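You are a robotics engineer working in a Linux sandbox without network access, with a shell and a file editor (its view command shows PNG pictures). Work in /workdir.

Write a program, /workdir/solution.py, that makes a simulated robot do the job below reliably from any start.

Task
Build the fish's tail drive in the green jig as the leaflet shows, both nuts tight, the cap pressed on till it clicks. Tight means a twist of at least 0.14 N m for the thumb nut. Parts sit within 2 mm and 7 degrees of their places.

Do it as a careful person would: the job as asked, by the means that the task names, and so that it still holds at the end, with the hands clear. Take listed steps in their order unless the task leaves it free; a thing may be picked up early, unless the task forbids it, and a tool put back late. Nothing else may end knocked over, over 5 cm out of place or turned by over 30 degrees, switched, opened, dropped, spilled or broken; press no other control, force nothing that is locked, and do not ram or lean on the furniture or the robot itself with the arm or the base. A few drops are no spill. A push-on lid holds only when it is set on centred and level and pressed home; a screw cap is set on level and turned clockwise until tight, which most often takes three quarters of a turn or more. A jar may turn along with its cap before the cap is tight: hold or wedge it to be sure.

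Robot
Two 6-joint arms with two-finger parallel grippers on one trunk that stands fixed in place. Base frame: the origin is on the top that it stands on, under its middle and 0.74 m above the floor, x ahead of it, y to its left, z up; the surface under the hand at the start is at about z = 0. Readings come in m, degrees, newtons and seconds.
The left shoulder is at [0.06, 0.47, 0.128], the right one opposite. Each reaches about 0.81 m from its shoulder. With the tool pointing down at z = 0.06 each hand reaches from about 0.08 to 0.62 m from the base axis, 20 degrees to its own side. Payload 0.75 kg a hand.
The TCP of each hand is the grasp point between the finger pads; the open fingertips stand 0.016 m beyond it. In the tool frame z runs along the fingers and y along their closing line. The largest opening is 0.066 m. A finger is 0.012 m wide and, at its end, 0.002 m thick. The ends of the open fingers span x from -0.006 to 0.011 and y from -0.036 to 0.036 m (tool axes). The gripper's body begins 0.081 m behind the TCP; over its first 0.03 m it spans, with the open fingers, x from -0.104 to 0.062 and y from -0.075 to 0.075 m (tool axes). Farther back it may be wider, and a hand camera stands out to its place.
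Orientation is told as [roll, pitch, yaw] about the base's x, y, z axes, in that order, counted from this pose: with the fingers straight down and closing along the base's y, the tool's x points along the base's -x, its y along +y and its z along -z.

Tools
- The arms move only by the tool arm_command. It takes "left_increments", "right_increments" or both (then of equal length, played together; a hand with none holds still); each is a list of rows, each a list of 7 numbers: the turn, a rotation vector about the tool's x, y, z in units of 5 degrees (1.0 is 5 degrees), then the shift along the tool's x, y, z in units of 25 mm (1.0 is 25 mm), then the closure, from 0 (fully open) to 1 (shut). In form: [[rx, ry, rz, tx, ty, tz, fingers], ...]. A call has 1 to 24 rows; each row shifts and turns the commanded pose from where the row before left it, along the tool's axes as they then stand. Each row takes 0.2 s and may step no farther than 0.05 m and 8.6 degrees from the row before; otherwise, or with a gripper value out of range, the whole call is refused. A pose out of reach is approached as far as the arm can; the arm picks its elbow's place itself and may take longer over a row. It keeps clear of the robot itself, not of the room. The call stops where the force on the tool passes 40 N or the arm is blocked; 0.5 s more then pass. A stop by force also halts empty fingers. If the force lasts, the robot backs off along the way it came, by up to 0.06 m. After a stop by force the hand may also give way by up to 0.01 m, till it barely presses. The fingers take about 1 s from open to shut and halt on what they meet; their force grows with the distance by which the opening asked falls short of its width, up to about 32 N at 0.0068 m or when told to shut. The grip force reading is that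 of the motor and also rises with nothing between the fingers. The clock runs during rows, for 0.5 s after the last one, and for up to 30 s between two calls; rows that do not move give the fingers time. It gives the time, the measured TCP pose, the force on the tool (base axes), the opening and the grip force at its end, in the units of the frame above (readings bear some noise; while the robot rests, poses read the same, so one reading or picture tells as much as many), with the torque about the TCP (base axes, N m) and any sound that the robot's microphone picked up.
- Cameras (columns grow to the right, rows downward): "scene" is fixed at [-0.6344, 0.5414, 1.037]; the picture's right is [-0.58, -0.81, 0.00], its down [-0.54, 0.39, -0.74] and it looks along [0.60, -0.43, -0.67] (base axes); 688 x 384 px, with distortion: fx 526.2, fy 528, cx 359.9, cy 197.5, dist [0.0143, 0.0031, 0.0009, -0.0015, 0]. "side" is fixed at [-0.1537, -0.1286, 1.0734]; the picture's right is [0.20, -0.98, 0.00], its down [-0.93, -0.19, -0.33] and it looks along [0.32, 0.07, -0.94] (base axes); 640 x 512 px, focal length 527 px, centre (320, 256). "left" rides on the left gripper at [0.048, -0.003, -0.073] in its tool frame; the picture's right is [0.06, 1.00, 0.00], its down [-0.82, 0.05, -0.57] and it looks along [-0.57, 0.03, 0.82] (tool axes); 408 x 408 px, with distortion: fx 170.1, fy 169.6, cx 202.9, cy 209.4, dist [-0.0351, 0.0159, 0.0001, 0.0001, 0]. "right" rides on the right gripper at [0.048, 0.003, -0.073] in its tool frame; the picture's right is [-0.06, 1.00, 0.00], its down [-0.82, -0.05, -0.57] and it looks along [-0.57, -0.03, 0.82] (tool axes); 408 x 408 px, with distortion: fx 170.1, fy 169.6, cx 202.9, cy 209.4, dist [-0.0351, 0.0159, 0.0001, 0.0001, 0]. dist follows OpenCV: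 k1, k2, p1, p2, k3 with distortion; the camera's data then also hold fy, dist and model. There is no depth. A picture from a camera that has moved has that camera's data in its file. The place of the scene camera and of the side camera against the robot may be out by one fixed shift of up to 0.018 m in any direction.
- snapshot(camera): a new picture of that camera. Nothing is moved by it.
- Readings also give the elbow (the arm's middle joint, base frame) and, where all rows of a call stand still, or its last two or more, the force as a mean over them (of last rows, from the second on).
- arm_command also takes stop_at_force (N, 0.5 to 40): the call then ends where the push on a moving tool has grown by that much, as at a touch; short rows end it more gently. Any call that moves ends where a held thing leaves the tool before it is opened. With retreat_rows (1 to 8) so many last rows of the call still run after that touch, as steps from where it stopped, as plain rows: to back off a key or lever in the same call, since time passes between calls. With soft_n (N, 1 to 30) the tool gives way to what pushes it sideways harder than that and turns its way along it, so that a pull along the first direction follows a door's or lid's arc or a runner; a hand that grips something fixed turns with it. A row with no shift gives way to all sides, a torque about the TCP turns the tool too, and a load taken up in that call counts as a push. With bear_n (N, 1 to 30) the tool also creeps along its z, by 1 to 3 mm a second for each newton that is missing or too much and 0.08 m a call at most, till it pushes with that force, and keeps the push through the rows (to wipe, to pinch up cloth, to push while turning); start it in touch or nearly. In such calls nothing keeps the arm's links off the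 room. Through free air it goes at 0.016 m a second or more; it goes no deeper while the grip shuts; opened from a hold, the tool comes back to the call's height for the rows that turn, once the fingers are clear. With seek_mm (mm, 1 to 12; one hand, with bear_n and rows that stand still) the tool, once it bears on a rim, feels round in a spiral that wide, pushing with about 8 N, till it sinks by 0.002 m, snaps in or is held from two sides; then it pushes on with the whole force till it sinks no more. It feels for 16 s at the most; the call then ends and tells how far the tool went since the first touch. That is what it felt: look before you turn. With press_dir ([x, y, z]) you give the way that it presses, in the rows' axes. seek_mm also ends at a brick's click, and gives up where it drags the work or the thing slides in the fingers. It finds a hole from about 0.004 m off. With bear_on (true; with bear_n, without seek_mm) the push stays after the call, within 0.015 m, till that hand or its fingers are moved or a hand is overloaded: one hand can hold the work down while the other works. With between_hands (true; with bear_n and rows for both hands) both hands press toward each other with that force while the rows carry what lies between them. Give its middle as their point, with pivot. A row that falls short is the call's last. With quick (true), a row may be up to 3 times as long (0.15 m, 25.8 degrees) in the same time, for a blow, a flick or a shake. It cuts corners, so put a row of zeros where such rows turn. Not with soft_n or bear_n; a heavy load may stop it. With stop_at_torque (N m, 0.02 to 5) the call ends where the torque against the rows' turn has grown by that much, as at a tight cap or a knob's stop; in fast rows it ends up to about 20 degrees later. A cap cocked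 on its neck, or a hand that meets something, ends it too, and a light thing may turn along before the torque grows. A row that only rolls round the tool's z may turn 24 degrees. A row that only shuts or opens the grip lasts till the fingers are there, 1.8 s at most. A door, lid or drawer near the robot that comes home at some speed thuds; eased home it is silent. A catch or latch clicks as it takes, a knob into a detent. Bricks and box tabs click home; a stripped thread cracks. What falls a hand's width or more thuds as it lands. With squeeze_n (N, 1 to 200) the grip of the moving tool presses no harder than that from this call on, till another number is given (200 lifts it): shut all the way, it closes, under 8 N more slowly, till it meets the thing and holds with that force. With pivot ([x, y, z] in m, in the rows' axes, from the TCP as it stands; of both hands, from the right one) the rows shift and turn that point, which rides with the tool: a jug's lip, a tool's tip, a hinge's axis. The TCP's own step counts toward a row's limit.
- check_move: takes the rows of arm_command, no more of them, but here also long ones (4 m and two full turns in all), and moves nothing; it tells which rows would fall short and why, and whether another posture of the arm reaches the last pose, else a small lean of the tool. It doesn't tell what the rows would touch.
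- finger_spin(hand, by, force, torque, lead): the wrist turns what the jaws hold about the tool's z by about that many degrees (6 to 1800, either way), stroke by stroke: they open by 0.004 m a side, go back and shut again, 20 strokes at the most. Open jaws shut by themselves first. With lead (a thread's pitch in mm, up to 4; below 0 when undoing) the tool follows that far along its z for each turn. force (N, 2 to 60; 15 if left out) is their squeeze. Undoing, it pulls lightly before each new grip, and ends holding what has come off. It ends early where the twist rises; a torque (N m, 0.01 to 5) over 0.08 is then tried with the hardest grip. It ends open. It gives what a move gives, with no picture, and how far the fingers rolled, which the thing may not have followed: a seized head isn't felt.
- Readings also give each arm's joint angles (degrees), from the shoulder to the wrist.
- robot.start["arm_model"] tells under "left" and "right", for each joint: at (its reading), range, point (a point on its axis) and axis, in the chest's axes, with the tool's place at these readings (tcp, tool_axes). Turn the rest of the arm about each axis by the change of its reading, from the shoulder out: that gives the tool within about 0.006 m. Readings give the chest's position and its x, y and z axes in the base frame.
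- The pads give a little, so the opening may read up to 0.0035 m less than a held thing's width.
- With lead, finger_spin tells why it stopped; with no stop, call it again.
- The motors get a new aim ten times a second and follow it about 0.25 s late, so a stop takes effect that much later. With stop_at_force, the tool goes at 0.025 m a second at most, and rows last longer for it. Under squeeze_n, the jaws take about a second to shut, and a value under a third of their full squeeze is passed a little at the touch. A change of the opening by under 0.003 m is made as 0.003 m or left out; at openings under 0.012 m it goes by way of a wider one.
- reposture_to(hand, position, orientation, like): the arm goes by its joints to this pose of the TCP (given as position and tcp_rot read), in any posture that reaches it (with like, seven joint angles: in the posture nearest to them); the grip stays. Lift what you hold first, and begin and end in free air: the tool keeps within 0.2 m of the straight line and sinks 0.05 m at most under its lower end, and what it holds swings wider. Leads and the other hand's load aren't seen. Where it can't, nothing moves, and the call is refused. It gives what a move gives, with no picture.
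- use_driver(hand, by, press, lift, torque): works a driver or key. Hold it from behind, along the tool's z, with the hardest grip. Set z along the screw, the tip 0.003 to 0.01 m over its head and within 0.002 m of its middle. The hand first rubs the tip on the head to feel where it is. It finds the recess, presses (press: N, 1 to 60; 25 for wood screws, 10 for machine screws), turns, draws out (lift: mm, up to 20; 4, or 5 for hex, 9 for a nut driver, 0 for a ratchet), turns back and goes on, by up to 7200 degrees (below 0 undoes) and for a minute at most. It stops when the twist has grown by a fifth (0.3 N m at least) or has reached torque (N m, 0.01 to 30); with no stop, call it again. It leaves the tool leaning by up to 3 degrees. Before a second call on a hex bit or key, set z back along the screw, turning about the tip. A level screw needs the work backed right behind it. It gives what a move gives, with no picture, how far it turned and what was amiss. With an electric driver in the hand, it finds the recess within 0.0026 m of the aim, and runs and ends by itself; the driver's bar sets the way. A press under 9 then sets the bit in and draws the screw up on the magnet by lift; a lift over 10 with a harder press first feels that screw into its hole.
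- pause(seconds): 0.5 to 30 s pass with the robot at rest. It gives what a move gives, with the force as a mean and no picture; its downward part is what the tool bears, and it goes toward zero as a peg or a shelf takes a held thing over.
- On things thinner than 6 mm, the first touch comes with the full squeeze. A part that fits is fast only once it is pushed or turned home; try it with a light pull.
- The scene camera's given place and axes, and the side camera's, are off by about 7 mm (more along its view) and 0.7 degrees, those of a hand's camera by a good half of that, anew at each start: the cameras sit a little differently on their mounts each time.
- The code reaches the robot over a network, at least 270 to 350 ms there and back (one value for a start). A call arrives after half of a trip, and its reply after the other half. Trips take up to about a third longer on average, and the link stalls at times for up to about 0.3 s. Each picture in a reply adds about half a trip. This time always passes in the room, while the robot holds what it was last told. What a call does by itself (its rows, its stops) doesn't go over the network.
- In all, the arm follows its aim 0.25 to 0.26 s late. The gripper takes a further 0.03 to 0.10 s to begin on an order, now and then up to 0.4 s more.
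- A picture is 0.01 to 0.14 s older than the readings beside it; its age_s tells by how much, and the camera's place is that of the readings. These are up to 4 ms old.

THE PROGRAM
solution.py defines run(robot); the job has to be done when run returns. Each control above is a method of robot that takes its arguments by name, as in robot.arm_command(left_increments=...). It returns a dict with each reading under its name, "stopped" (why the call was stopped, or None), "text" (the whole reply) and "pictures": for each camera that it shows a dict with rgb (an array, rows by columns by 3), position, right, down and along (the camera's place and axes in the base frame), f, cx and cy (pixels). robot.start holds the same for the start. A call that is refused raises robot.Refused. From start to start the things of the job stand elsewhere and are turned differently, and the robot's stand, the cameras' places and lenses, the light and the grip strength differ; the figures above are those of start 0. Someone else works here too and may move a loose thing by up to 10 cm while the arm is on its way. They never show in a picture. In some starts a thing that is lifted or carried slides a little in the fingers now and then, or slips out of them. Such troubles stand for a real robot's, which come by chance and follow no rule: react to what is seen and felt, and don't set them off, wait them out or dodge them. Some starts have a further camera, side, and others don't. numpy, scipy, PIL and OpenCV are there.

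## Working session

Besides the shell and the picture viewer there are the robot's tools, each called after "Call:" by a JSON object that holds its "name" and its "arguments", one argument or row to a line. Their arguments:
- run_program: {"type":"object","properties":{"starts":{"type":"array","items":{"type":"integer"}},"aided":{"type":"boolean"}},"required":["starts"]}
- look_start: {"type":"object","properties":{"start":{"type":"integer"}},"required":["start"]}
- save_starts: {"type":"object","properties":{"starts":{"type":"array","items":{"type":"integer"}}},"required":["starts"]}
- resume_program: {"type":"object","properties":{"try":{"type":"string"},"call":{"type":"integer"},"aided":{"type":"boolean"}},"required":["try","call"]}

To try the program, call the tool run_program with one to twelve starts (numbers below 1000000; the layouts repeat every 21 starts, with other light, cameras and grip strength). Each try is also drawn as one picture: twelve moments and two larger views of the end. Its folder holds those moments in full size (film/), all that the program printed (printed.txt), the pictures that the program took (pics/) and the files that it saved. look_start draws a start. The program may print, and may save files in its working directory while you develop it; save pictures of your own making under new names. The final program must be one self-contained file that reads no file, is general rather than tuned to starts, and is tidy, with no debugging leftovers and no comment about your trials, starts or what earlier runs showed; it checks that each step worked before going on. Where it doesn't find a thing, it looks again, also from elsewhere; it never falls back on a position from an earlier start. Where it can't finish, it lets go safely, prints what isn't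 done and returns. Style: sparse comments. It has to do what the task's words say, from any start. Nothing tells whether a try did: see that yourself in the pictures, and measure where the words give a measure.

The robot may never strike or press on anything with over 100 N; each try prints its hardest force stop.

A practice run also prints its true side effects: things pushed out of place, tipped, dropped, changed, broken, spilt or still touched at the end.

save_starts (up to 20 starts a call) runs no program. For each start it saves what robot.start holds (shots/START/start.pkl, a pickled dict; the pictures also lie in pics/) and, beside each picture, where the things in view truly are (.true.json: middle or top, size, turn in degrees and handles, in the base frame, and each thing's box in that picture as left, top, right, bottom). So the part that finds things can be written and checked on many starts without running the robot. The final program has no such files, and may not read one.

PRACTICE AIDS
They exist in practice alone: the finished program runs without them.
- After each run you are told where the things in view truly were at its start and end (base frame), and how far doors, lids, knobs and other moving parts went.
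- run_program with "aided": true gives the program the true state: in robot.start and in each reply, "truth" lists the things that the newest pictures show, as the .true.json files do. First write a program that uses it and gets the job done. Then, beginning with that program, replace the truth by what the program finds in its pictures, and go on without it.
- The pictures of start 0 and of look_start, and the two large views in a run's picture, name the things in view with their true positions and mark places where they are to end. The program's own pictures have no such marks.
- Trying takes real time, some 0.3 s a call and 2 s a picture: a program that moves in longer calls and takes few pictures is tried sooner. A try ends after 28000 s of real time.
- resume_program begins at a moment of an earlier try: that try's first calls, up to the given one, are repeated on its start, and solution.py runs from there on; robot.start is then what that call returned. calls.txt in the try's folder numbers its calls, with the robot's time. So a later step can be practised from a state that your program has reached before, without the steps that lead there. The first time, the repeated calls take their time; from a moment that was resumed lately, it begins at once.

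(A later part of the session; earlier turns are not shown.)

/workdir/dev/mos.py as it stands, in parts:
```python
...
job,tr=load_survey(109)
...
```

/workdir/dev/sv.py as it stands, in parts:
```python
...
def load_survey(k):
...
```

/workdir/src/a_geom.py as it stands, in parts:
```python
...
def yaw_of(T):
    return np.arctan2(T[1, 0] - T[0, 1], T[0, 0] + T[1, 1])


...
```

```bash
cd /workdir; cat src/f_chain.py src/g_arm.py src/h_sight.py
```

```text
# ---------------------------------------------------------------- kinematics

JOINTS = [0, 1, 3, 4, 5, 6]


def pointing_down(position, yaw):
    return pose(spin(yaw) @ DOWN, position)


def heading(T):
    return yaw_of(T[:3, :3] @ DOWN)


class Chain:
    def __init__(self, model, chest):
        self.rest = np.array(model['at'])[JOINTS] * DEG
        self.limits = np.array(model['range'])[JOINTS].T * DEG
        self.points = np.array(model['point'])[JOINTS] + [0, 0, chest[2]]
        self.axes = np.array(model['axis'])[JOINTS]
        self.axes /= np.linalg.norm(self.axes, axis=1)[:, None]
        u, _, vt = np.linalg.svd(np.array(model['tool_axes']).T)
        self.end = pose(u @ vt, np.add(model['tcp'], [0, 0, chest[2]]))
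        self.base = self.points[1]

    def links(self, q):
        """The tool's pose, and the direction and a point of each joint's axis."""
        R, t, axes, points = np.eye(3), np.zeros(3), [], []
        for axis, point, angle in zip(self.axes, self.points, q - self.rest):
            axes.append(R @ axis)
            points.append(R @ point + t)
            R = R @ turn(axis * angle)
            t = points[-1] - R @ point
        return pose(R, t) @ self.end, np.array(axes), np.array(points)

    def tool(self, q):
        return self.links(q)[0]

    def torques(self, q):
        """Gravity's torque on each joint."""
        T, axes, points = self.links(q)
        masses = [(1, 0.8, 0.3 * points[1] + 0.7 * points[2]), (2, 0.35, 0.5 * (points[2] + points[3])),
                  (3, 0.4, 0.5 * (points[3] + points[4])), (4, 0.8, 0.6 * points[4] + 0.4 * T[:3, 3])]
        levers = np.array([sum((m * (c - points[j]) for link, m, c in masses if link >= j), np.zeros(3))
                           for j in range(6)])
        return 9.81 * (axes[:, 1] * levers[:, 0] - axes[:, 0] * levers[:, 1])

    def refine(self, goal, q):
        q = np.array(q, float)
        for _ in range(30):
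            T, axes, points = self.links(q)
            error = np.r_[goal[:3, 3] - T[:3, 3], cv2.Rodrigues(goal[:3, :3] @ T[:3, :3].T)[0].ravel()]
            if norm(error) < 2e-5:
                return q
            J = np.vstack([np.cross(axes, T[:3, 3] - points).T, axes.T])
            step = np.linalg.solve(J.T @ J + 1e-7 * np.eye(6), J.T @ error)
            q += step * min(1, 0.5 / np.abs(step).max())
        return None

    def solve(self, goal, margin=3 * DEG):
        """Joint angles for a pose with the elbow up and the wrist bent down, or None."""
        wrist = goal[:3, 3] - norm(self.end[:3, 3] - self.points[4]) * goal[:3, 2] - self.base
        if norm(wrist) > norm(self.points[2] - self.base) + norm(self.points[4] - self.points[2]) - 0.008:
            return None
        q = np.array([np.arctan2(wrist[1], wrist[0]) * self.axes[0, 2], 0.2, 1.4, 0, 1.54, 0])
        x_axis = self.tool(q)[:3, :3].T @ goal[:3, 0]
        q[5] = np.arctan2(x_axis[1], x_axis[0]) * (self.axes[5] @ self.end[:3, 2])
        q = self.refine(goal, q)
        if q is None:
            return None
        q[5] = wrap(q[5])
        return q if self.allows(q, margin) and q[4] > 15 * DEG else None

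    def allows(self, q, margin=2 * DEG):
        return bool(np.all(q > self.limits[0] + margin) and np.all(q < self.limits[1] - margin))


# ---------------------------------------------------------------- arms

OPEN = 66 * MM
TIP = 15.8 * MM
# Spread of an arm's errors: joint offsets, joint sag for each N m, and the tool's pose on the wrist.
ARM_ERRORS = np.r_[np.array([1.5, 1.5, 1.5, 3, 3, 3, 0.001, 0.1, 0.2, 0.7, 0.7, 0.001]) * DEG,
                   np.array([0.5, 0.4, 1.0]) * MM, np.full(3, 0.2 * DEG)]


class Trouble(Exception):
    """A step did not work out."""


class Arm:
    """Tracks the pose an arm was told to hold, and the pose at which its tool truly is."""

    def __init__(self, rig, hand):
        self.rig, self.hand = rig, hand
        start = rig.robot.start
        self.chain = Chain(start['arm_model'][hand], start['chest position'])
        self.errors = np.zeros(18)
        self.take(start)
        self.mount, self.blur, self.table = inv(self.read) @ View(start['pictures'][hand]).given, 0.8, None
        self.closure, self.load = 1 - min(self.gap / OPEN, 1), None
        self.lose_aim()

    def take(self, reply):
        angles = Rotation.from_euler('xyz', reply[self.hand + '_tcp_rot'], degrees=True)
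        self.read = pose(angles.as_matrix() @ DOWN, reply[self.hand + '_position'])
        q = np.array(reply[self.hand + '_joint angles'])[JOINTS] * DEG
        exact = self.chain.refine(self.read, q)
        self.q = exact if exact is not None and np.abs(exact - q).max() < DEG else q
        self.gap = reply[self.hand + '_finger_gap']
        self.force = np.array(reply[self.hand + '_ft_force'])

    def true(self, q, errors=None):
        errors = self.errors if errors is None else errors
        return self.chain.tool(q + errors[:6] + errors[6:12] * self.chain.torques(q)) @ twist(errors[12:])

    @property
    def tool(self):
        return self.true(self.q)

    def joints(self, goal, near=None):
        """The readings at which the tool truly has that pose, or None."""
        goal = goal @ inv(twist(self.errors[12:]))
        q = self.chain.solve(goal) if near is None else self.chain.refine(goal, near + self.errors[:6])
        if q is None:
            return None
        q = q - self.errors[:6] - self.errors[6:12] * self.chain.torques(q)
        return q if self.chain.allows(q) else None

    def lag(self, q, direction):
        """How far each joint's aim leads its reading when it moves that way, or is best left at rest (0)."""
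        load = self.chain.torques(q)[1]
        middle = np.array([0, -0.12 - 0.125 * load, -0.45, 0, 0, 0]) * DEG
        width = np.array([0.14, 0.15 + 0.08 * abs(load), 0.42, 0.18, 0.22, 0.25]) * DEG
        return middle + direction * width

    def lose_aim(self):
        self.aim_q = self.q + self.lag(self.q, 0)
        self.aim, self.synced = self.chain.tool(self.aim_q), False

    def sync(self):
        """Makes the aim known again; for free air only."""
        if not self.synced:
            self.aim_q = self.q + self.lag(self.q, 0)
            self.aim = self.chain.tool(self.aim_q)
            angles = Rotation.from_matrix(self.aim[:3, :3] @ DOWN).as_euler('xyz', degrees=True)
            self.rig.call('reposture_to', hand=self.hand, position=self.aim[:3, 3].tolist(),
                          orientation=angles.tolist(), like=np.insert(self.q / DEG, 2, 0).tolist())
            self.synced = True

    def rows(self, aims):
        rows, last = [], self.aim
        for q in aims:
            T = self.chain.tool(q)
            step = untwist(inv(last) @ T)
            rows.append([*(step[3:] / (5 * DEG)).tolist(), *(step[:3] / 0.025).tolist(), float(self.closure)])
            last = T
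        return rows

    def send(self, aims, **options):
        """One row for each set of joint aims."""
        for first in range(0, len(aims), 24):
            batch = aims[first:first + 24]
            reply = self.rig.call('arm_command', **{self.hand + '_increments': self.rows(batch)}, **options)
            fault = reply['stopped'] or next((key for key in reply if 'out of reach' in key), None)
            if fault:
                self.lose_aim()
                raise Trouble(f'the {self.hand} arm stopped: {fault}')
            self.aim_q, self.aim = batch[-1], self.chain.tool(batch[-1])

    def paced(self, aims, speed):
        """Rows along joint aims that start and end gently."""
        aims = np.array([self.aim_q, *aims])
        aims = np.concatenate([np.linspace(a, b, int(np.abs(b - a).max() / (4 * DEG)) + 2)[:-1]
                               for a, b in zip(aims, aims[1:])] + [aims[-1:]])
        tools = [self.chain.tool(q) for q in aims]
        steps = [untwist(inv(a) @ b) for a, b in zip(tools, tools[1:])]
        times = np.cumsum([0] + [max(norm(s[:3]) / (0.2 * speed), norm(s[3:]) / (7.5 * DEG), 1e-9) for s in steps])
        count = int(np.ceil(times[-1])) + (2 if times[-1] > 1 else 0)
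        paces = np.minimum(np.minimum(np.arange(count) + 1, count - np.arange(count)) * 0.36, 1)
        at = np.cumsum(paces) / paces.sum() * times[-1]
        return list(np.stack([np.interp(at, times, column) for column in aims.T], 1))

    def follow(self, path, speed=0.15, free=True):
        """Moves through joint readings, leading each joint by its play, and comes to rest."""
        aims, last = [], self.q
        for q in path:
            aims.append(q + self.lag(q, np.clip((q - last) / (0.1 * DEG), -1, 1)))
            last = q
        first = self.q + self.lag(self.q, np.clip((path[0] - self.q) / (0.3 * DEG), -1, 1))
        self.send([first] + self.paced([first] + aims, speed) + [aims[-1], last + self.lag(last, 0)])
        # The aim wanders a little with every call; in free air the readings tell where to.
        drift = self.read[:3, 3] - self.chain.tool(last)[:3, 3]
        if free and norm(drift) < 4 * MM:
            q = self.chain.refine(shift(*drift / 2) @ self.aim, self.aim_q)
            if q is not None:
                self.aim_q, self.aim = q, self.chain.tool(q)

    def line(self, goal):
        """Joint readings along a straight line to the goal, or None."""
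        here, q, path = self.tool, self.q, []
        step = np.r_[goal[:3, 3] - here[:3, 3], turn_vector(goal[:3, :3] @ here[:3, :3].T)]
        count = int(max(norm(step[:3]) / 0.015, norm(step[3:]) / (5 * DEG))) + 1
        for part in np.arange(1, count + 1) / count:
            q = self.joints(pose(turn(step[3:] * part) @ here[:3, :3], here[:3, 3] + step[:3] * part), q)
            if q is None:
                return None
            path.append(q)
        return path

    def straight(self, goal, speed=0.06, free=True):
        path = self.line(goal)
        if path is None:
            raise Trouble(f'out of the {self.hand} arm\'s reach')
        self.follow(path, speed, free)

    def miss(self, goal, point=(0, 0, TIP)):
        """The shift of a point of the tool, and the turn, that are still to go."""
        here = self.tool
        return np.r_[apply(goal, point) - apply(here, point), turn_vector(goal[:3, :3] @ here[:3, :3].T)]

    def set_gap(self, gap, **options):
        self.closure = float(np.clip(1 - gap / OPEN, 0, 1))
        self.send([self.aim_q] * 2, **options)


class Rig:
    """The robot's two arms."""

    def __init__(self, robot):
        self.robot, self.reply = robot, robot.start
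        self.arms = [Arm(self, hand) for hand in ('left', 'right')]

    def call(self, control, **arguments):
        try:
            self.reply = getattr(self.robot, control)(**arguments)
        except self.robot.Refused as refusal:
            raise Trouble(f'{control} was refused: {refusal}') from None
        for arm in self.arms:
            arm.take(self.reply)
        return self.reply

    def other(self, arm):
        return self.arms[arm is self.arms[0]]


# ---------------------------------------------------------------- sight

def doubt(across, height, tilt, yaw):
    return np.array([across * MM, across * MM, height * MM, tilt * DEG, tilt * DEG, yaw * DEG])


class Body:
    """Meshes that move as one. Its pose is in the base frame, or in the tool's while it is held."""

    def __init__(self, members, pose, sigma=None, held=False):
        self.members = members if isinstance(members, list) else [(members, np.eye(4))]
        self.pose, self.sigma, self.held = pose, sigma, held


def look(arm):
    try:
        reply = arm.rig.robot.snapshot(camera=arm.hand)
    except arm.rig.robot.Refused as refusal:
        raise Trouble(f'no picture: {refusal}') from None
    view = View(reply['pictures'][arm.hand])
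    view.arm, view.q, view.gap = arm, arm.q, arm.gap
    return register(view)


def register(view):
    """Gives the view what is known by now of its arm and camera."""
    arm = view.arm
    view.tool = arm.true(view.q)
    view.pose, view.blur = view.tool @ arm.mount, arm.blur
    if arm.table is not getattr(view, 'table', None):
        view.table, view.maps = arm.table, {}
    quads = np.concatenate([apply(T, mesh.faces) for mesh, T in zip(FINGERS, finger_poses(arm.mount, view.gap))])
    index, _ = raster(view, quads, (0, 0, view.w, view.h), 1)
    view.free = cv2.erode((index == 0).astype(np.float32), np.ones((5, 5), np.uint8))
    return view


def finger_poses(mount, gap):
    return [inv(mount) @ shift(y=side * gap / 2) for side in (1, -1)]


def calibrate_camera(arm, views):
    """Finds how the camera sits, and how sharp it is, from the fingers in its pictures."""
    sigma, nominal = doubt(3, 5, 0.35, 0.35), arm.mount

    def mount(x):
        return shift(*x[:3]) @ nominal @ pose(turn(x[3:]))

    def likeness(x):
        return np.mean([match.share(0) + match.share(1) for match in (shot.match(x) for shot in shots)])

    shots = [Shot(view, FINGERS, lambda x, gap=view.gap: finger_poses(mount(x), gap), (0, 1), (0, 130, view.w, 270))
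             for view in views]
    x = max((fit([shot], sigma, None, (16, 11, 7, 4, 2))[0] for shot in shots), key=likeness)
    x = fit(shots, sigma, x, (2, 1))[0]
    scores = {}
    for blur in (0.5, 0.75, 1.0, 1.3, 1.7):
        for view in views:
            view.blur = blur
        scores[blur] = likeness(x)
    arm.mount, arm.blur = mount(x), max(scores, key=scores.get)
    return scores[arm.blur] / 2


class Sighting:
    """Fits bodies, and the tool's own small error, to a view. Only the first `framed` bodies set the window."""

    def __init__(self, view, bodies, framed=1, tool=doubt(0.7, 0.7, 0.2, 0.2), coarse=(), scales=(2, 1)):
        self.view, self.bodies = view, bodies
        self.meshes = [mesh for body in bodies for mesh, _ in body.members] + FINGERS
        self.firsts = np.cumsum([0] + [len(body.members) for body in bodies])
        loose = [body for body in bodies if body.sigma is not None]
        self.slots = [7 + 7 * loose.index(body) if body in loose else None for body in bodies]
        # Each loose body also gets a shift along the line of sight, as one picture tells depth badly.
        spreads = [tool, [1.5 * MM]] + [s for body in loose for s in (body.sigma, [1.2 * MM])]
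        self.prior = block_diag(*(s if np.ndim(s) == 2 else np.diag(np.square(s)) for s in spreads))
        self.shot = Shot(view, self.meshes, self.poses, range(self.firsts[framed]))
        self.x, self.H = np.zeros(len(self.prior)), None
        if coarse:
            self.shot.view = painted(view, self.meshes[:self.firsts[framed]])
            self.refine(coarse)
            self.shot.view = view
        self.refine(scales)

    def refine(self, scales):
        self.x, self.H = fit([self.shot], self.prior, self.x, scales)

    def placed(self, k, x=None):
        x = self.x if x is None else x
        slot = self.slots[k]
        return self.bodies[k].pose @ twist(x[slot:slot + 6]) if slot else self.bodies[k].pose

    def poses(self, x):
        mount = self.view.arm.mount
        eyes = inv(self.view.tool @ twist(x[:6]) @ mount), inv(mount)
        frames = [eyes[body.held] @ self.placed(k, x) for k, body in enumerate(self.bodies)]
        for T, slot in zip(frames, self.slots):
            if slot:
                T[:3, 3] *= 1 + x[slot + 6] / norm(T[:3, 3])
        return [T @ local for T, body in zip(frames, self.bodies) for _, local in body.members] \
            + finger_poses(mount, self.view.gap + x[6])

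    def seen(self, k=0):
        """The body's pose as this arm would have it from here."""
        return self.view.tool @ inv(self.view.tool @ twist(self.x[:6])) @ self.placed(k)

    def share(self, k=0, member=0):
        return self.shot.last.share(self.firsts[k] + member) if self.shot.last else 0.0

    def spread(self, k=0):
        """Covariance of a body's pose."""
        cut = slice(self.slots[k], self.slots[k] + 6)
        return np.linalg.inv(self.H + np.linalg.inv(self.prior))[cut, cut]

    def tool_weight(self):
        """Whitens the error of the tool's pose as the picture alone tells it."""
        H = self.H + block_diag(np.zeros((6, 6)), np.linalg.inv(self.prior[6:, 6:]))
        H = H[:6, :6] - H[:6, 6:] @ np.linalg.solve(H[6:, 6:], H[6:, :6])
        spread = np.linalg.inv(H / 4 + np.diag(doubt(50, 50, 10, 10) ** -2.0)) + np.diag(doubt(0.2, 0.2, 0.06, 0.06) ** 2)
        return np.linalg.inv(np.linalg.cholesky(spread))


def coarse_scales(view, body):
    mesh = body.members[0][0]
    where = (view.tool @ body.pose if body.held else body.pose)[:3, 3]
    size = norm(mesh.high - mesh.low) * view.f / norm(view.pose[:3, 3] - where)
    return sorted({int(np.clip(size / parts, 2, 12)) for parts in (18, 36)}, reverse=True)


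class Calibration:
    """The arms' errors and the jig's pose, from all sightings of the jig."""

    def __init__(self, arms, jig):
        self.arms, self.first, self.jig = arms, jig, jig
        self.x, self.records = np.zeros(3 + 18 * len(arms)), {}
        self.sigma = np.r_[0.05, 0.05, 0.3, np.tile(ARM_ERRORS, len(arms))]
        self.spread = np.diag(self.sigma ** 2)

    def add(self, sighting, jig):
        """Takes a sighting in which the jig was held fixed at that pose."""
        view = sighting.view
        self.records[view.arm.hand, view.q.tobytes()] = \
            view.arm, view.q, inv(jig) @ view.tool @ twist(sighting.x[:6]), sighting.tool_weight()

    def slots(self, arm):
        return np.r_[:3, 3 + 18 * self.arms.index(arm) + np.arange(18)]

    def in_jig(self, arm, q, x):
        return inv(self.first @ flat(x[0], x[1], 0, x[2])) @ arm.true(q, x[3:])

    def solve(self, rounds=3):
        for _ in range(rounds):
            H, g = np.diag(self.sigma ** -2.0), -self.x / self.sigma ** 2
            for arm, q, T, weight in self.records.values():
                slots = self.slots(arm)
                r, J = jacobian(lambda x: weight @ untwist(inv(T) @ self.in_jig(arm, q, x)), self.x[slots])
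                trust = 1 / (1 + r @ r / 12)
                H[np.ix_(slots, slots)] += trust * J.T @ J
                g[slots] -= trust * J.T @ r
            self.spread = np.linalg.inv(H)
            self.x = self.x + self.spread @ g
        self.jig = self.first @ flat(self.x[0], self.x[1], 0, self.x[2])
        for arm in self.arms:
            arm.errors = self.x[self.slots(arm)[3:]]

    def tool_doubt(self, arm, q):
        """How far the tool may be from where it is reckoned, against the jig."""
        slots = self.slots(arm)
        T = self.in_jig(arm, q, self.x[slots])
        J = jacobian(lambda x: untwist(inv(T) @ self.in_jig(arm, q, x)), self.x[slots])[1]
        return np.hypot(np.sqrt(np.diag(J @ self.spread[np.ix_(slots, slots)] @ J.T)), doubt(0.4, 0.4, 0.15, 0.15))


def blobs(view, paint, height):
    """Outlines on a level at that height of the patches of one paint."""
    mask = (paint_map(view, paint) * view.free > 0.5).astype(np.uint8)
    count, labels = cv2.connectedComponents(cv2.morphologyEx(mask, cv2.MORPH_CLOSE, np.ones((3, 3), np.uint8)))
    v, u = np.nonzero(labels)
    rays = np.c_[(u - view.cx) / view.f, (v - view.cy) / view.f, np.ones(len(u))] @ view.pose[:3, :3].T
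    fall = -rays[:, 2] / np.linalg.norm(rays, axis=1)
    depth = (view.pose[2, 3] - height) / np.maximum(-rays[:, 2], 1e-3)
    spots, areas = view.pose[:2, 3] + rays[:, :2] * depth[:, None], (depth / view.f) ** 2 / np.maximum(-rays[:, 2], 1e-3)
    order = np.argsort(labels[v, u], kind='stable')
    for k in np.split(order, np.flatnonzero(np.diff(labels[v, u][order])) + 1):
        if len(k) >= 4 and fall[k].mean() > 0.5:
            yield spots[k], areas[k].sum()


def visible(view, body):
    """The part of a body that lies in the picture and is not hidden by the fingers."""
    local = apply(inv(view.pose) @ body.pose, body.members[0][0].cloud)
    u, v = view.project(local).round().clip(-1, 9999).astype(int).T
    inside = (local[:, 2] > 0.02) & (u >= 0) & (v >= 0) & (u < view.w) & (v < view.h)
    return view.free[v[inside], u[inside]].sum() / len(local)
```

```bash
cd /workdir; cat src/i_space.py src/j_survey.py dev/lib.py dev/harness.py dev/sv.py solution.py
```

```text
# ---------------------------------------------------------------- free space

FLOOR = 0.068
# Rails, hand camera, rear bracket and wrist, as corners in the tool frame.
HAND = [(-32, -77, -112, 32, 77, -79), (25, -15, -100, 63, 15, -62), (-106, -28, -170, -20, 28, -92),
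        (-35, -35, -230, 35, 35, -110)]
FINGER = [(-4.5, 0, 8, 10, 5, 16), (-8, 0, -2, 12, 9.5, 8), (-13, 0, -16, 15, 16, -2), (-21, 0, -38, 19, 26, -16),
          (-26, 4, -84, 28, 26, -38)]


def column(x, y, radius, z0, z1):
    return np.concatenate([lift(circle(radius, 14, x, y), z) for z in np.arange(z0, z1 + 0.001, 0.015)])


def box_distance(points, low, high):
    outside = np.maximum(np.maximum(low[:, None] - points, points - high[:, None]), 0)
    return np.sqrt((outside ** 2).sum(2).min()) if len(points) else 1.0


def line_distance(points, a, b):
    along = np.clip((points - a) @ (b - a) / ((b - a) @ (b - a)), 0, 1)
    return np.sqrt(((points - a - along[:, None] * (b - a)) ** 2).sum(1).min())


class Space:
    """Clearance of one arm, with its jaws at some gap and what they hold, from a cloud of obstacles."""

    def __init__(self, arm, clouds, gap, load=None):
        self.arm, self.load = arm, load
        other = arm.rig.other(arm)
        T, _, joints = other.chain.links(other.q)
        limbs = [np.linspace(a, b, 12) for a, b in zip(joints[1:], [*joints[2:], T[:3, 3]])]
        self.limbs = np.concatenate(limbs)
        post = [column(0, 0, 0.05, 0, 0.03), column(0, 0, 0.025, 0.045, 0.55)]
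        self.points = np.concatenate([*post, *clouds])
        self.tall = self.points[self.points[:, 2] > 0.08]
        self.foot = column(*arm.chain.base[:2], 0.07, 0, 0.15)
        fingers = np.array(FINGER) * MM + np.array([0, 1, 0, 0, 1, 0]) * gap / 2
        boxes = np.concatenate([np.array(HAND) * MM, fingers, fingers[:, [0, 4, 2, 3, 1, 5]] * [1, -1, 1, 1, -1, 1]])
        self.low, self.high = boxes[:, :3], boxes[:, 3:]

    def clearance(self, q):
        T, _, joints = self.arm.chain.links(q + self.arm.errors[:6])
        local = apply(inv(T), np.concatenate([self.points, self.foot]))
        near = local[(np.abs(local[:, :2]) < 0.16).all(1) & (local[:, 2] < 0.06)]
        gaps = [box_distance(near, self.low, self.high),
                box_distance(apply(inv(T), self.limbs), self.low, self.high) - 0.11,
                line_distance(self.tall, joints[1], joints[2]) - 0.055,
                line_distance(self.tall, joints[2], joints[4]) - 0.035]
        if self.load:
            mesh, grip = self.load
            gaps.append(box_distance(apply(inv(grip), local), mesh.low[None], mesh.high[None]))
        return min(gaps)

    def lowest(self, T):
        ends = [apply(T, [[0, 0.04, TIP], [0, -0.04, TIP]])]
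        if self.load:
            ends.append(apply(T @ self.load[1], self.load[0].points))
        return np.concatenate(ends)[:, 2].min()

    def passable(self, q0, q1, margin, floor):
        count = int(np.abs((q1 - q0) * [0.5, 0.5, 0.4, 0.2, 0.2, 0.12]).sum() / 0.015) + 1
        parts = (np.arange(count) + 1) / count
        return all(self.clearance(q) > margin and self.lowest(self.arm.true(q)) > floor
                   for q in (q0 + (q1 - q0) * part for part in parts[np.argsort(parts * 7.3 % 1)]))

    def route(self, q0, q1, margin=0.02):
        """Joint readings that lead from q0 to q1 round the obstacles, or None."""
        margin = min(margin, 0.85 * self.clearance(q0), 0.85 * self.clearance(q1))
        floor = min(FLOOR, *(self.lowest(self.arm.true(q)) for q in (q0, q1))) - 0.006
        if self.passable(q0, q1, margin, floor):
            return [q1]
        weight = np.array([0.5, 0.4, 0.3, 0.2, 0.2, 0.06])
        random = np.random.default_rng(0)
        trees = [([q0], [-1]), ([q1], [-1])]
        for attempt in range(700):
            q = self.waypoint(q0, q1, random, min(1.0, 0.25 + attempt / 150))
            if q is None or self.clearance(q) < margin:
                continue
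            joined = []
            for nodes, parents in trees:
                order = np.argsort([norm((q - node) * weight) for node in nodes])
                parent = next((k for k in order[:3] if self.passable(nodes[k], q, margin, floor)), None)
                if parent is not None:
                    nodes.append(q)
                    parents.append(parent)
                    joined.append(len(nodes) - 1)
            if len(joined) == 2:
                halves = []
                for (nodes, parents), k in zip(trees, joined):
                    halves.append([])
                    while k >= 0:
                        halves[-1].append(nodes[k])
                        k = parents[k]
                return self.shortened(halves[0][::-1] + halves[1][1:], margin, floor)
        return None

    def waypoint(self, q0, q1, random, stray):
        part = random.choice([0.0, 1.0, random.random(), random.random()])
        q = q0 + (q1 - q0) * part
        q[5] += random.normal() * stray
        T = self.arm.true(q)
        place = T[:3, 3] + np.r_[random.normal(size=2) * 0.1 * stray, random.random() * 0.25 * stray ** 0.5]
        q = self.arm.joints(pointing_down(place, heading(T)), q)
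        return q if q is not None and place[2] < 0.32 and q[2] > 0.2 and q[4] > 0.3 else None

    def shortened(self, path, margin, floor):
        kept = [0]
        while kept[-1] < len(path) - 1:
            kept.append(next(k for k in range(len(path) - 1, kept[-1], -1)
                             if k == kept[-1] + 1 or self.passable(path[kept[-1]], path[k], margin, floor)))
        return [path[k] for k in kept[1:]]

    def above(self, T):
        """That pose, lifted to the height for travel."""
        return shift(z=max(FLOOR - self.lowest(T), 0)) @ T

    def go(self, goal, speed=0.15):
        """Up, across and down to a pose."""
        arm = self.arm
        over = self.above(goal)
        q1 = arm.joints(over)
        if q1 is None:
            raise Trouble(f'out of the {arm.hand} arm\'s reach')
        if self.lowest(arm.tool) < FLOOR - 0.008:
            arm.straight(self.above(arm.tool))
        arm.sync()
        path = self.route(arm.q, q1)
        if path is None:
            raise Trouble(f'no way for the {arm.hand} arm')
        for q in path:
            arm.follow([q], speed)
        if over[2, 3] > goal[2, 3] + MM:
            arm.straight(goal)


# ---------------------------------------------------------------- survey

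# Places and headings, for the left arm, from which its half of the table is looked at.
STATIONS = [(0.22, 0.39, -90), (0.31, 0.30, -20), (0.22, 0.24, -90), (0.09, 0.22, -175), (0.20, 0.10, -110),
            (0.28, 0.12, 20)]
HIGH = 0.24


class Table:
    """Knows where things are, and moves the arms among them."""

    def __init__(self, robot):
        self.rig = Rig(robot)
        self.arms = self.rig.arms
        self.things, self.views, self.calibration = {}, [], None

    def side(self, arm):
        return np.sign(arm.chain.base[1])

    def space(self, arm, gap=None, without=()):
        clouds = [apply(T, MESH[name.split()[0]].cloud) for name, T in self.things.items()
                  if name not in without and not (arm.load and arm.load[0] == name)]
        load = arm.load and (MESH[arm.load[0].split()[0]], arm.load[1])
        return Space(arm, clouds, arm.gap if gap is None else gap, load)

    def park(self, arm):
        home = pointing_down(arm.chain.base + [0.2, 0, 0.13], 0)
        if norm(arm.tool[:3, 3] - home[:3, 3]) > 0.03:
            self.space(arm).go(home, 0.2)

    def use(self, arm):
        self.park(self.rig.other(arm))
        return arm

    def tour(self, arm, stations):
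        views = []
        for x, y, yaw in stations:
            goal = pointing_down((x, self.side(arm) * y, HIGH), self.side(arm) * yaw * DEG)
            self.space(arm).go(goal, 0.2)
            views.append(look(arm))
        self.views += views
        return views

    def find_jig(self, view):
        mesh, best = MESH['jig'], None
        for spots, area in blobs(view, 'green', 0.01):
            if 0.005 < area < 0.025 and norm(spots.mean(0)) < 0.36:
                long = np.linalg.eigh(np.cov(spots.T))[1][:, 1]
                guess = flat(*spots.mean(0), 0, np.arctan2(long[1], long[0]))
                sighting = self.sight_jig(view, search(view, mesh, guess, 0.03, 60 * DEG)[0][1], doubt(15, 15, 3, 3))
                if sighting and (not best or sighting.share() > best.share()):
                    best = sighting
        return best

    def sight_jig(self, view, T, sigma):
        body = Body(MESH['jig'], T)
        if visible(view, body) < 0.45:
            return None
        sighting = Sighting(view, [body], tool=sigma, coarse=coarse_scales(view, body), scales=(3, 2, 1))
        return sighting if sighting.share() > 0.5 else None

    def calibrate_by(self, view):
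        """Adds a view of the empty jig to the calibration."""
        known = self.calibration
        sigma = known and known.tool_doubt(view.arm, view.q)
        if known and norm(sigma[3:]) < 1.5 * DEG:
            sighting = self.sight_jig(register(view), known.jig, 3 * sigma)
        else:
            sighting = self.find_jig(register(view))
        if sighting:
            jig = sighting.bodies[0].pose
            self.calibration = known = known or Calibration(self.arms, jig)
            known.add(sighting, jig @ flat(0, 0, 0, np.pi * (abs(wrap(yaw_of(jig) - yaw_of(known.jig))) > np.pi / 2)))
            known.solve()
            self.things['jig'] = known.jig
        return sighting

    def survey(self):
        for arm in self.arms:
            arm.sync()
            out = arm.tool[:2, 3] - arm.chain.base[:2]
            place = arm.chain.base[:2] + out * min(1, 0.45 / norm(out))
            self.space(arm).go(pointing_down((*place, HIGH), heading(arm.tool)))
        for arm in self.arms[::-1]:
            views = self.tour(self.use(arm), STATIONS)
            calibrate_camera(arm, views[:4])
            arm.table = table_tone([register(view) for view in views])
            for view in views[::-1]:
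                self.calibrate_by(view)

    def circle_jig(self, arm):
        """Close looks at the jig with the wrist turned many ways."""
        jig = self.things['jig'][:3, 3]
        toward = np.arctan2(*(jig - arm.chain.base)[1::-1])
        for angle, z in ((-140, 0.15), (-70, 0.11), (0, 0.14), (70, 0.11), (140, 0.15)):
            yaw = toward + angle * DEG
            goal = pointing_down(jig + spin(yaw) @ [0.01, 0, z], yaw)
            q, space = arm.joints(goal), self.space(arm)
            if q is not None and space.clearance(q) > 0.025:
                space.go(goal)
                self.views.append(look(arm))
                self.calibrate_by(self.views[-1])
import glob,pickle,sys,time,inspect
sys.path.insert(0,'/workdir/dev')
from sheet import *
for _f in sorted(glob.glob('/workdir/src/*.py')): exec(compile(open(_f).read(),_f,'exec'))
np.set_printoptions(precision=2,suppress=True,linewidth=200)
def snaps(run): return [l for l in pickle.load(open(sorted(glob.glob('/workdir/runs/%s*/log.pkl'%run))[0],'rb'))['log'] if l['tag']=='snap']
def truth_pose(l,name,near=None):
    c=[t for t in l['truth'] if t['name']==name]
    if near is not None: c.sort(key=lambda t:norm(np.array(t['centre'][:2])-near))
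    t=c[0]; return flat(t['centre'][0],t['centre'][1],t['foot_top_z'][0],t['yaw']*DEG)
def overlay(view,bodies,window,k=4,gam=0.6,lab=None,alpha=0.6):
    x0,y0,w,h=window
    a=crop(view.rgb.clip(0,255),x0,y0,w,h,k,gam,lab)
    quads=np.concatenate([apply(T,m.faces) for m,T in bodies])
    idx,_=raster(view,quads,window,k)
    labs=np.r_[0,np.concatenate([1+1000*i+np.argmax(m.shading>0.999,1) for i,(m,T) in enumerate(bodies)])][idx]
    e=np.zeros(idx.shape,bool); e[:,:-1]|=labs[:,:-1]!=labs[:,1:]; e[:-1]|=labs[:-1]!=labs[1:]
    a[e]=(a[e]*(1-alpha)+alpha*np.array([0,255,255])).astype('uint8')
    return a
# dev logging around the real code
exec(open('/workdir/dev/lib.py').read()); exec(open('/workdir/dev/parts0.py').read())
U=np.r_[[1e3]*3,[1/DEG]*3]
LOG=[]; NOTE=['']; CALLS=[0]
class Spy:
    def __init__(s,robot): s.r=robot; s.start=robot.start; s.Refused=robot.Refused; s.truth=robot.start.get('truth'); s.time=robot.start['time']
    def __getattr__(s,name):
        f=getattr(s.r,name)
        def call(**kw):
            CALLS[0]+=1
            r=f(**kw)
            if name=='snapshot': s.picture=r['pictures'][kw['camera']]; s.truth=r.get('truth') or s.truth
            s.time=r.get('time',s.time)
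            return r
        return call
_look=look
def look(arm):
    v=_look(arm); r=arm.rig.robot; v.n=len(LOG)
    LOG.append(dict(pic=r.picture,hand=arm.hand,q=arm.q,gap=arm.gap,truth=r.truth,note=NOTE[0],call=CALLS[0],load=arm.load)); return v
def draw(s,name=None,k=2):
    v=s.view; a=overlay(v,list(zip(s.meshes,s.poses(s.x))),(0,0,408,408),k,0.7,'%d %s'%(v.n,NOTE[0]),0.45)
    cv2.imwrite(name or 'ov_%03d.jpg'%v.n,a)
def dump(job):
    pickle.dump(dict(log=LOG,moves=MOVES,start=job.rig.robot.start,arms={a.hand:dict(errors=a.errors,mount=a.mount,blur=a.blur,table=a.table) for a in job.arms},things=job.things),open('log.pkl','wb'))
def save_state(job,name):
    c=job.calibration
    st=dict(arms=[{k:v for k,v in vars(a).items() if k!='rig'} for a in job.arms],
            job={k:v for k,v in vars(job).items() if k not in('rig','arms','views','calibration') and not callable(v)},
            cal={**{k:v for k,v in vars(c).items() if k not in('arms','records')},'records':{k:(v[0].hand,*v[1:]) for k,v in c.records.items()}})
    for a in st['arms']: a['chain']=vars(a['chain'])
    st['start']=job.rig.robot.start; st['call']=CALLS[0]
    pickle.dump(st,open('state_%s.pkl'%name,'wb')); print('STATE',name,'call',CALLS[0],'t=%.0f'%job.rig.robot.time)
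def load_state(job,path):
    st=pickle.load(open(path,'rb'))
    for a,d in zip(job.arms,st['arms']):
        d=dict(d); vars(a.chain).update(d.pop('chain')); vars(a).update(d); a.take(job.rig.robot.start)
    vars(job).update(st['job']); c=job.calibration=Calibration(job.arms,st['cal']['first']); vars(c).update(st['cal'])
    c.records={k:(job.arms[v[0]=='right'],*v[1:]) for k,v in c.records.items()}
def resume(robot,run,name,cls=None):
    import os
    d=glob.glob('/workdir/runs/%s_*'%run)[0]; spy=Spy.__new__(Spy); spy.r=robot; spy.Refused=robot.Refused; spy.time=0
    st=pickle.load(open(d+'/state_%s.pkl'%name,'rb'))
    spy.start=dict(st.get('start') or pickle.load(open(d+'/log.pkl','rb'))['start']); spy.truth=spy.start.get('truth')
    CALLS[0]=st.get('call',55)
    r=spy.pause(seconds=.5); spy.start.update({k:v for k,v in r.items() if k not in('pictures','truth','arm_model')})
    job=(cls or Table)(spy); load_state(job,d+'/state_%s.pkl'%name); return job
MOVES=[]
_send=Arm.send
def send(self,aims,**kw):
    q0=self.q
    try: _send(self,aims,**kw)
    finally: MOVES.append(dict(hand=self.hand,aims=np.array(aims),q0=q0,q=self.q,force=self.force,note=NOTE[0],call=CALLS[0],torque=self.rig.reply.get(self.hand+'_moment')))
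Arm.send=send
exec(open('/workdir/dev/harness.py').read())
class Fake:
    Refused=Exception
    def __init__(s,start): s.start=start; s.time=0
def load_survey(k):
    d=glob.glob('/workdir/runs/04[78]_start%d'%k)[0]; L=pickle.load(open(d+'/log.pkl','rb'))
    job=globals().get('Finder',Table)(Fake(L['start'])); load_state(job,d+'/state_survey.pkl')
    for l in L['log']:
        v=View(l['pic']); v.arm=job.arms[l['hand']=='right']; v.q=l['q']; v.gap=l['gap']; v.n=len(job.views); job.views.append(register(v))
    tr={}
    for t in [L['start']['truth']]+[l['truth'] for l in L['log']]:
        new=true_things(t)
        if 'nut 2' not in new: new.pop('nut',None)
        tr.update(new)
    return job,tr
exec(open('/workdir/dev/harness.py').read())
def run(robot):
    job=Table(Spy(robot))
    try:
        job.survey(); save_state(job,'survey')
    finally: dump(job)
```

```bash
cd /workdir; cat dev/exp1.py; cat tab.py; ls runs | tail -25; ls runs/048_start116 runs/048_start116/film
```

```text
# first physical trials
PAD=3.4*MM
# seat in the chassis, fingertips' place in the part, width, height at which it first meets something
PARTS={'chassis':((0,0,0,0),(0,0,2),52,5.5),'crown':((-12.5,0,4,0),(0,0,5.8),10.5,12.2),'motor':((-40.9,0,4,0),(-4.9,0,3),20,7.7),
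 'middle':((7.5,0,10.9,0),(0,0,5.8),10.5,12.8),'sector':((34.5,0,18.5,0),(0,0,7),12.6,10.2),'bridge':((0,0,28.9,0),(0,0,0),24,23.3),
 'nut':((-71,0,35,0),(0,0,5),21,12),'nut 2':((71,0,35,0),(0,0,5),21,12),'arm':((34.5,0,36.3,90),(0,0,1.5),16,16),'cap':((34.5,0,45,0),(0,0,3),14,7.3)}
def mesh_of(n): return MESH[n.split()[0]]
def seat(n): s=PARTS[n][0]; return flat(s[0]*MM,s[1]*MM,s[2]*MM,s[3]*DEG)
def hold(n,yaw):
    return shift(*np.array(PARTS[n][1])*MM)@pose(spin(yaw)@DOWN)@shift(0 if 'nut' in n else -PAD,0,-TIP)
def level(T): return flat(*T[:3,3],yaw_of(T))
def P(*a): print(*a,flush=True)
def phase(view,bodies,k,period,**kw):
    s=Sighting(view,bodies,**kw)
    if period:
        e=np.eye(len(s.x))[s.slots[k]+5]; w=s.shot.frame(s.x)
        s.x=s.x+e*max(np.arange(-2,3)*period/5,key=lambda a:s.shot.match(s.x+a*e,1,w).gain()); s.refine((1,))
    return s
PERIOD={'crown':2*np.pi/28,'middle':2*np.pi/32}
def sight_loose(job,a,n,wide=True):
    v=look(a); T=job.things[n]; m=mesh_of(n)
    if wide: T=search(v,m,T,0.012,0 if n in('crown','middle','nut','nut 2','cap') else 24*DEG)[0][1]
    b=Body(m,T,doubt(3,.7,.3,10))
    s=phase(v,[b],0,PERIOD.get(n),coarse=coarse_scales(v,b) if wide else (),tool=doubt(.1,.1,.2,.1)); draw(s)
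    P(' loose',n,'pic',v.n,'share %.2f'%s.share(),'moved',untwist(inv(job.things[n])@s.seen())*U)
    job.things[n]=level(s.seen()); return s
def pick(job,a,n,yaw,squeeze=200):
    NOTE[0]=n; job.use(a); w=PARTS[n][2]*MM; m=mesh_of(n); H=hold(n,yaw)
    a.sync(); a.set_gap(min(w+0.02,OPEN))
    up=m.high[2]-PARTS[n][1][2]*MM+0.012
    job.space(a).go(shift(z=up)@job.things[n]@H)
    T0=job.things[n]; sight_loose(job,a,n)
    if n in PERIOD or n in('nut','nut 2','cap'): H=flat(0,0,0,yaw_of(T0)-yaw_of(job.things[n]))@H
    g=job.things[n]@H
    a.straight(shift(z=.008)@g); a.straight(g); P(' at grasp, miss',a.miss(g)*U)
    sight_loose(job,a,n,False); g=job.things[n]@H; P(' miss',a.miss(g)*U)
    q0=a.tool; a.set_gap(0,squeeze_n=squeeze); a.send([a.aim_q]*3)
    P(' closed gap %.1f'%(a.gap*1e3),'force',job.rig.reply[a.hand+'_gripper_force'],'tool moved',a.miss(q0)*U)
    G=inv(a.tool)@job.things[n]; G[1,3]=0; a.load=(n,G)
    a.straight(shift(z=.02)@a.tool); sight_held(job,a)
def sight_held(job,a):
    n,G=a.load; v=look(a); b=Body(mesh_of(n),G,doubt(1.5,1,3,5),True)
    s=phase(v,[b],0,PERIOD.get(n),scales=(3,2,1)); draw(s)
    P(' held',n,'pic',v.n,'share %.2f'%s.share(),'change',s.x[7:13]*U,'sd',np.sqrt(np.diag(s.spread()))*U,'gap',v.gap*1e3,s.x[6]*1e3,'in tool',s.placed(0)[:3,3]*1e3,'tilt %.1f'%(tilt_of(a.tool@s.placed(0))/DEG))
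    a.load=(n,s.placed(0))
def built(job): return [(mesh_of(k),inv(job.things['chassis'])@job.things[k]) for k in job.done]
def sight_work(job,a):
    n,G=a.load; v=look(a)
    bodies=[Body(mesh_of(n),G,doubt(.7,.7,1.5,2),True)]+([Body(built(job),job.things['chassis'],doubt(.5,.3,.1,.3))] if job.done else [])+[Body(MESH['jig'],job.things['jig'])]
    s=Sighting(v,bodies,len(bodies),tool=doubt(1.5,1.5,.4,.4),scales=(3,2,1)); draw(s)
    P(' work',n,'pic',v.n,'shares',np.array([s.share(k) for k in range(len(bodies))]),'tool',s.x[:6]*U,'held',s.x[7:13]*U,'chassis',job.done and s.x[14:20]*U)
    a.load=(n,s.placed(0)); return s
def target(job,s,n):
    return s.seen(1)@(shift(z=.010)@flat(0,0,0,np.pi) if n=='chassis' else seat(n))
def part_miss(a,T): return untwist(inv(T)@a.tool@a.load[1])*U
def hover(job,a,yaw=None):
    n,G=a.load
    T=job.things['jig']@shift(z=.010)@flat(0,0,0,np.pi) if n=='chassis' else job.things['chassis']@seat(n)
    if yaw is not None: T=T@flat(0,0,0,yaw-heading(T@inv(G)))
    job.space(a).go(shift(z=(PARTS[n][3]+{'bridge':6,'arm':9}.get(n,0))*MM+.006)@T@inv(G))
    s=sight_work(job,a); T=target(job,s,n)
    if yaw is not None: T=T@flat(0,0,0,yaw-heading(T@inv(a.load[1])))
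    P(' hover miss',part_miss(a,T)); return T
def release(job,a,T):
    n=a.load[0]; job.things[n]=a.tool@a.load[1]; a.set_gap(min(a.gap+.012,OPEN),squeeze_n=200); a.load=None
    a.straight(shift(z=.035)@a.tool)
    v=look(a); others=[Body(built(job),job.things['chassis'],doubt(.5,.3,.1,.3))] if job.done else []
    s=phase(v,[Body(mesh_of(n),job.things[n],doubt(1.5,1.5,2,5))]+others+[Body(MESH['jig'],job.things['jig'])],0,PERIOD.get(n),framed=2+len(others),tool=doubt(1.5,1.5,.4,.4),scales=(3,2,1)); draw(s)
    base=s.placed(1)@(seat(n) if others else shift(z=.010)@flat(0,0,0,np.pi))
    P(' placed',n,'pic',v.n,'share %.2f'%s.share(),'off',untwist(inv(base)@s.placed(0))*U)
    job.things[n]=job.things['chassis']@inv(s.placed(1))@s.placed(0) if others else level(s.placed(0)); job.done.append(n)
    for t in job.rig.robot.truth:
        if TRUE.get(t['name'],[0])[0]==n.split()[0]: P('   truth',t['centre'],t['yaw'],t['tilt'],t['foot_top_z'])
def lower(job,a,T,over=1.5,off=(0,0)):
    n,G=a.load; g=shift(off[0]*MM,off[1]*MM,0)@T@inv(G)
    a.straight(shift(z=(PARTS[n][3]+2)*MM)@g); P('  above',part_miss(a,T))
    a.straight(shift(z=(PARTS[n][3]-4)*MM)@g,.02); P('  entry',part_miss(a,T),a.force)
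    if part_miss(a,T)[2]>PARTS[n][3]-2: return False
    a.straight(shift(z=-over*MM)@g,.03); P('  down ',part_miss(a,T),a.force)
    return True

def wmiss(a,T): return np.r_[((a.tool@a.load[1])[:3,3]-T[:3,3])*1e3]
def raw(a,rows,**kw):
    r=a.rig.call('arm_command',**{a.hand+'_increments':[[*x,a.closure] for x in rows]},**kw); a.lose_aim(); return r
def feel(a,rows=3,**kw):
    t=a.rig.robot.time
    r=a.rig.call('arm_command',**{a.hand+'_increments':[[0]*6+[a.closure]]*rows if isinstance(rows,int) else [[*x,a.closure] for x in rows]},**kw)
    a.lose_aim()
    went=next((v for k,v in r.items() if 'since the first touch' in k),None)
    return '%.1fs'%(a.rig.robot.time-t),(r['stopped'] or '')[27:100],went and np.array(went)*1e3,r.get(a.hand+'_mean force'),[k for k in r if 'sound' in k or 'hear' in k]
def quiet(f,*a,**k):
    global P
    p=P; P=lambda *a:None
    try: return f(*a,**k)
    finally: P=p
def insert(job,a,T,seek=True,bear=3):
    n,G=a.load; g=T@inv(G); e=PARTS[n][3]
    for k in range(3):
        a.straight(shift(z=(e+3)*MM)@g,.03); m=wmiss(a,T); P('  above',m,part_miss(a,T)[3:])
        if norm(m[:2])<.7: break
    a.straight(shift(z=(e-3.5)*MM)@g,.02); m=wmiss(a,T); P('  entry',m,a.force)
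    if m[2]>e-1.5:
        if not seek: return False
        P('  seek',feel(a,bear_n=bear,seek_mm=3),wmiss(a,T))
    else:
        a.straight(shift(z=-1.5*MM)@g,.03); P('  down ',wmiss(a,T),a.force)
    return wmiss(a,T)[2]<2
def rel(job,n,world): return world*DEG-yaw_of(job.things[n])
def radial(a,T): return np.arctan2(*(T[:3,3]-a.chain.base)[1::-1])/DEG
PARTS['sector']=((34.5,0,18.5,0),(0,0,19),8,10.2)
def insert(job,a,T,pecks=3,bear=3,seek=3):
    n,G=a.load; e=PARTS[n][3]
    for k in range(pecks):
        g=T@inv(a.load[1])
        for j in range(3):
            a.straight(shift(z=(e+2.5)*MM)@g,.03); m=wmiss(a,T); P('  above',m,part_miss(a,T)[3:])
            if norm(m[:2])<.7: break
            a.straight(shift(z=(e+7)*MM)@g)
        a.straight(shift(z=(e-3.5)*MM)@g,.02,False); m=wmiss(a,T); P('  entry',m,a.force)
        if m[2]<e-1.8:
            a.straight(shift(z=-1.5*MM)@g,.03,False); P('  down ',wmiss(a,T),a.force); break
        if k==pecks-1:
            P('  seek',feel(a,bear_n=bear,seek_mm=seek),wmiss(a,T)); break
        a.straight(shift(z=(e+7)*MM)@g); s=sight_work(job,a); T2=target(job,s,n); T=T2@flat(0,0,0,(yaw_of(T)-yaw_of(T2))*(n in ROUND))
    return wmiss(a,T)[2]<2
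ROUND=('crown','middle','nut','nut 2','cap')
def place(job,a,yaw=None,**kw):
    n=a.load[0]; T=hover(job,a,yaw); ok=insert(job,a,T,**kw); P(' in',ok)
    if not ok: raise Trouble('not in')
    release(job,a,T); save_state(job,n.replace(' ',''))

PARTS.update({'middle':((7.5,0,11.7,0),(0,0,5.8),10.5,12),'sector':((34.5,0,19.3,0),(0,0,7),12.6,9.4),'bridge':((0,0,28.9,0),(0,0,0),24,18),
 'nut':((-71.1,0,34.8,0),(0,0,5),21,12),'nut 2':((71.1,0,34.8,0),(0,0,5),21,12),'arm':((34.5,0,37,90),(0,0,1.5),16,6.7),'cap':((34.5,0,45.5,0),(0,0,3),14,7.3),'fin':((34.5,0,45.5,90),(0,0,95),1,14)})
def tr(job,*ns):
    for t in job.rig.robot.truth:
        if TRUE.get(t['name'],[0])[0] in ns: P('   truth',t['name'],t['centre'],t['yaw'],t['tilt'],t['foot_top_z'])
def brief(r,hand): return {k:v for k,v in r.items() if k not in('text','pictures','truth') and not k.startswith(('chest','left_' if hand=='right' else 'right_')) and 'elbow' not in k}
def roll(a,angle,step,**kw):
    k=int(np.ceil(abs(angle)/step)); aims=[a.aim_q+np.array([0,0,0,0,0,angle*DEG*(i+1)/k]) for i in range(k)]
    rows=[[0,0,angle/k/5,0,0,0,a.closure]]*k
    r=a.rig.call('arm_command',**{a.hand+'_increments':rows},**kw)
    if r['stopped']: a.lose_aim()
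    else: a.aim_q=aims[-1]; a.aim=a.chain.tool(a.aim_q)
    return r
LEAN=[0]
def hold(n,yaw):
    return shift(*np.array(PARTS[n][1])*MM)@pose(spin(yaw)@DOWN@turn([0,LEAN[0]*DEG,0]))@shift(0 if 'nut' in n else -PAD,0,-TIP)
import json,glob,pickle,numpy as np,os
for s in range(40):
    if not os.path.exists(f'shots/{s}/start.pkl'): continue
    st=pickle.load(open(f'shots/{s}/start.pkl','rb'))
    T={}
    for f in glob.glob(f'shots/{s}/pics/*.true.json'):
        for t in json.load(open(f))['things']:
            T[(t['name'],tuple(t['centre']))]=t
    print(s,list(st['pictures']),[ (st['pictures'][c]['position'].round(2).tolist(),st['pictures'][c]['rgb'].shape,st['pictures'][c]['f']) for c in st['pictures']], st['chest position'],st['left_position'],st['right_position'])
    if s<25:
        print('   ',' | '.join(f"{k[0]} {k[1][0]:.3f},{k[1][1]:.3f} {t['yaw']:.0f}" for k,t in sorted(T.items())))
043_start46
044_start46
045_start46
046_start46
047_start105
047_start106
047_start107
047_start108
047_start109
047_start110
047_start111
047_start112
047_start113
047_start114
047_start115
048_start116
048_start117
048_start118
048_start119
048_start120
048_start121
048_start122
048_start123
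048_start124
048_start125
runs/048_start116:
calls.txt
film
film.png
log.pkl
pics
printed.txt
solution.py
state_survey.pkl

runs/048_start116/film:
00_0s.png
01_6s.png
02_14s.png
03_22s.png
04_27s.png
05_37s.png
06_37s.png
07_45s.png
08_54s.png
09_63s.png
10_74s.png
11_74s.png
```

```bash
cd /workdir; cat dev/parts0.py dev/sheet.py dev/mos.py; export OMP_NUM_THREADS=1 OPENBLAS_NUM_THREADS=1
cat > dev/v1.py <<'E'
exec(open('/workdir/dev/sv.py').read())
k=int(sys.argv[1]); job,tr=load_survey(k)
for n,T in tr.items(): print(n,T[:3,3].round(3),round(yaw_of(T)/DEG))
ims=[cv2.resize((255*(v.rgb.clip(0,255)/255)**0.7).astype('uint8')[:,:,::-1],(272,272)) for v in job.views]
cv2.imwrite('/workdir/v/a.jpg',np.vstack([np.hstack(ims[i:i+4]) for i in (0,4,8)]))
E
python dev/v1.py 110
```

```text
exec(open('/workdir/dev/shape.py').read())
TRUE={'drive chassis':('chassis',0),'drive motor':('motor',0),'crown gear':('crown',0),'middle gear':('middle',0),'sector gear':('sector',0),'gear bridge':('bridge',0),'fin arm':('arm',90),'tail fin':('fin',90),'thumb nut':('nut',0),'shaft cap':('cap',0),'leaflet':('leaflet',0),'fin stand':('stand',0),'bridge rest':('rest',0)}
def true_things(truth):
    out={}
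    for t in truth:
        if t['name'] not in TRUE: continue
        n,a=TRUE[t['name']]
        if n=='nut' and 'nut' in out: n='nut 2'
        out[n]=flat(*t['centre'][:2],t['foot_top_z'][0],(t['yaw']+a)*DEG)
    return out
import cv2,numpy as np
def sheet(ims,cols,out='/workdir/v/a.png'):
    h,w=ims[0].shape[:2]
    ims=list(ims)+[np.zeros_like(ims[0])]*(-len(ims)%cols)
    cv2.imwrite(out,np.vstack([np.hstack(ims[i:i+cols]) for i in range(0,len(ims),cols)]))
def crop(rgb,x0,y0,w,h,k,gam=0.7,lab=None):
    a=rgb[y0:y0+h,x0:x0+w,::-1]; a=(255*(a/255.)**gam).astype('uint8')
    a=cv2.resize(a,None,fx=k,fy=k,interpolation=cv2.INTER_CUBIC)
    if lab is not None: cv2.putText(a,str(lab),(5,20),0,0.7,(0,255,255),2)
    return a
def grid(a,x0,y0,k,step=20):
    for x in range(-(-x0//step)*step,x0+int(a.shape[1]/k),step):
        X=int((x-x0+.5)*k); cv2.line(a,(X,0),(X,8),(0,255,255)); cv2.putText(a,str(x),(X-12,20),0,0.4,(0,255,255))
        for y in range(-(-y0//step)*step,y0+int(a.shape[0]/k),step):
            Y=int((y-y0+.5)*k); cv2.circle(a,(X,Y),1,(0,255,255),-1)
    for y in range(-(-y0//step)*step,y0+int(a.shape[0]/k),step):
        Y=int((y-y0+.5)*k); cv2.putText(a,str(y),(2,Y+4),0,0.4,(0,255,255))
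    return a
exec(open('dev/sv.py').read())
job,tr=load_survey(109)
ims=[]
for n in (0,3,6,9):
  v=job.views[n]; a=v.arm
  for h in (0.0,0.02):
    p=Plan(v,a.chain.base[:2],h,.2,.001); im=p.warp(v.rgb); im=(255*(im.clip(0,255)/255)**.5).astype('uint8')[:,:,::-1].copy()
    for r in (70,100,130): cv2.circle(im,(200,200),r,(0,255,255),1)
    ims.append(im)
sheet(ims[::2]+ims[1::2],4,'v/a.jpg')
chassis [0.25 0.07 0.  ] -77
motor [0.21 0.41 0.  ] -108
crown [0.23 0.19 0.  ] 100
middle [0.11 0.34 0.  ] -16
sector [0.34 0.3  0.  ] -140
bridge [ 0.06 -0.14  0.01] -84
arm [ 0.07 -0.29  0.  ] 109
fin [ 0.25 -0.2   0.01] 82
nut [ 0.17 -0.24  0.  ] -8
nut 2 [ 0.25 -0.06  0.  ] -40
cap [ 0.12 -0.3   0.  ] -65
leaflet [0.42 0.02 0.  ] -90
stand [ 0.25 -0.2   0.  ] -98
rest [ 0.06 -0.14  0.  ] -84
```

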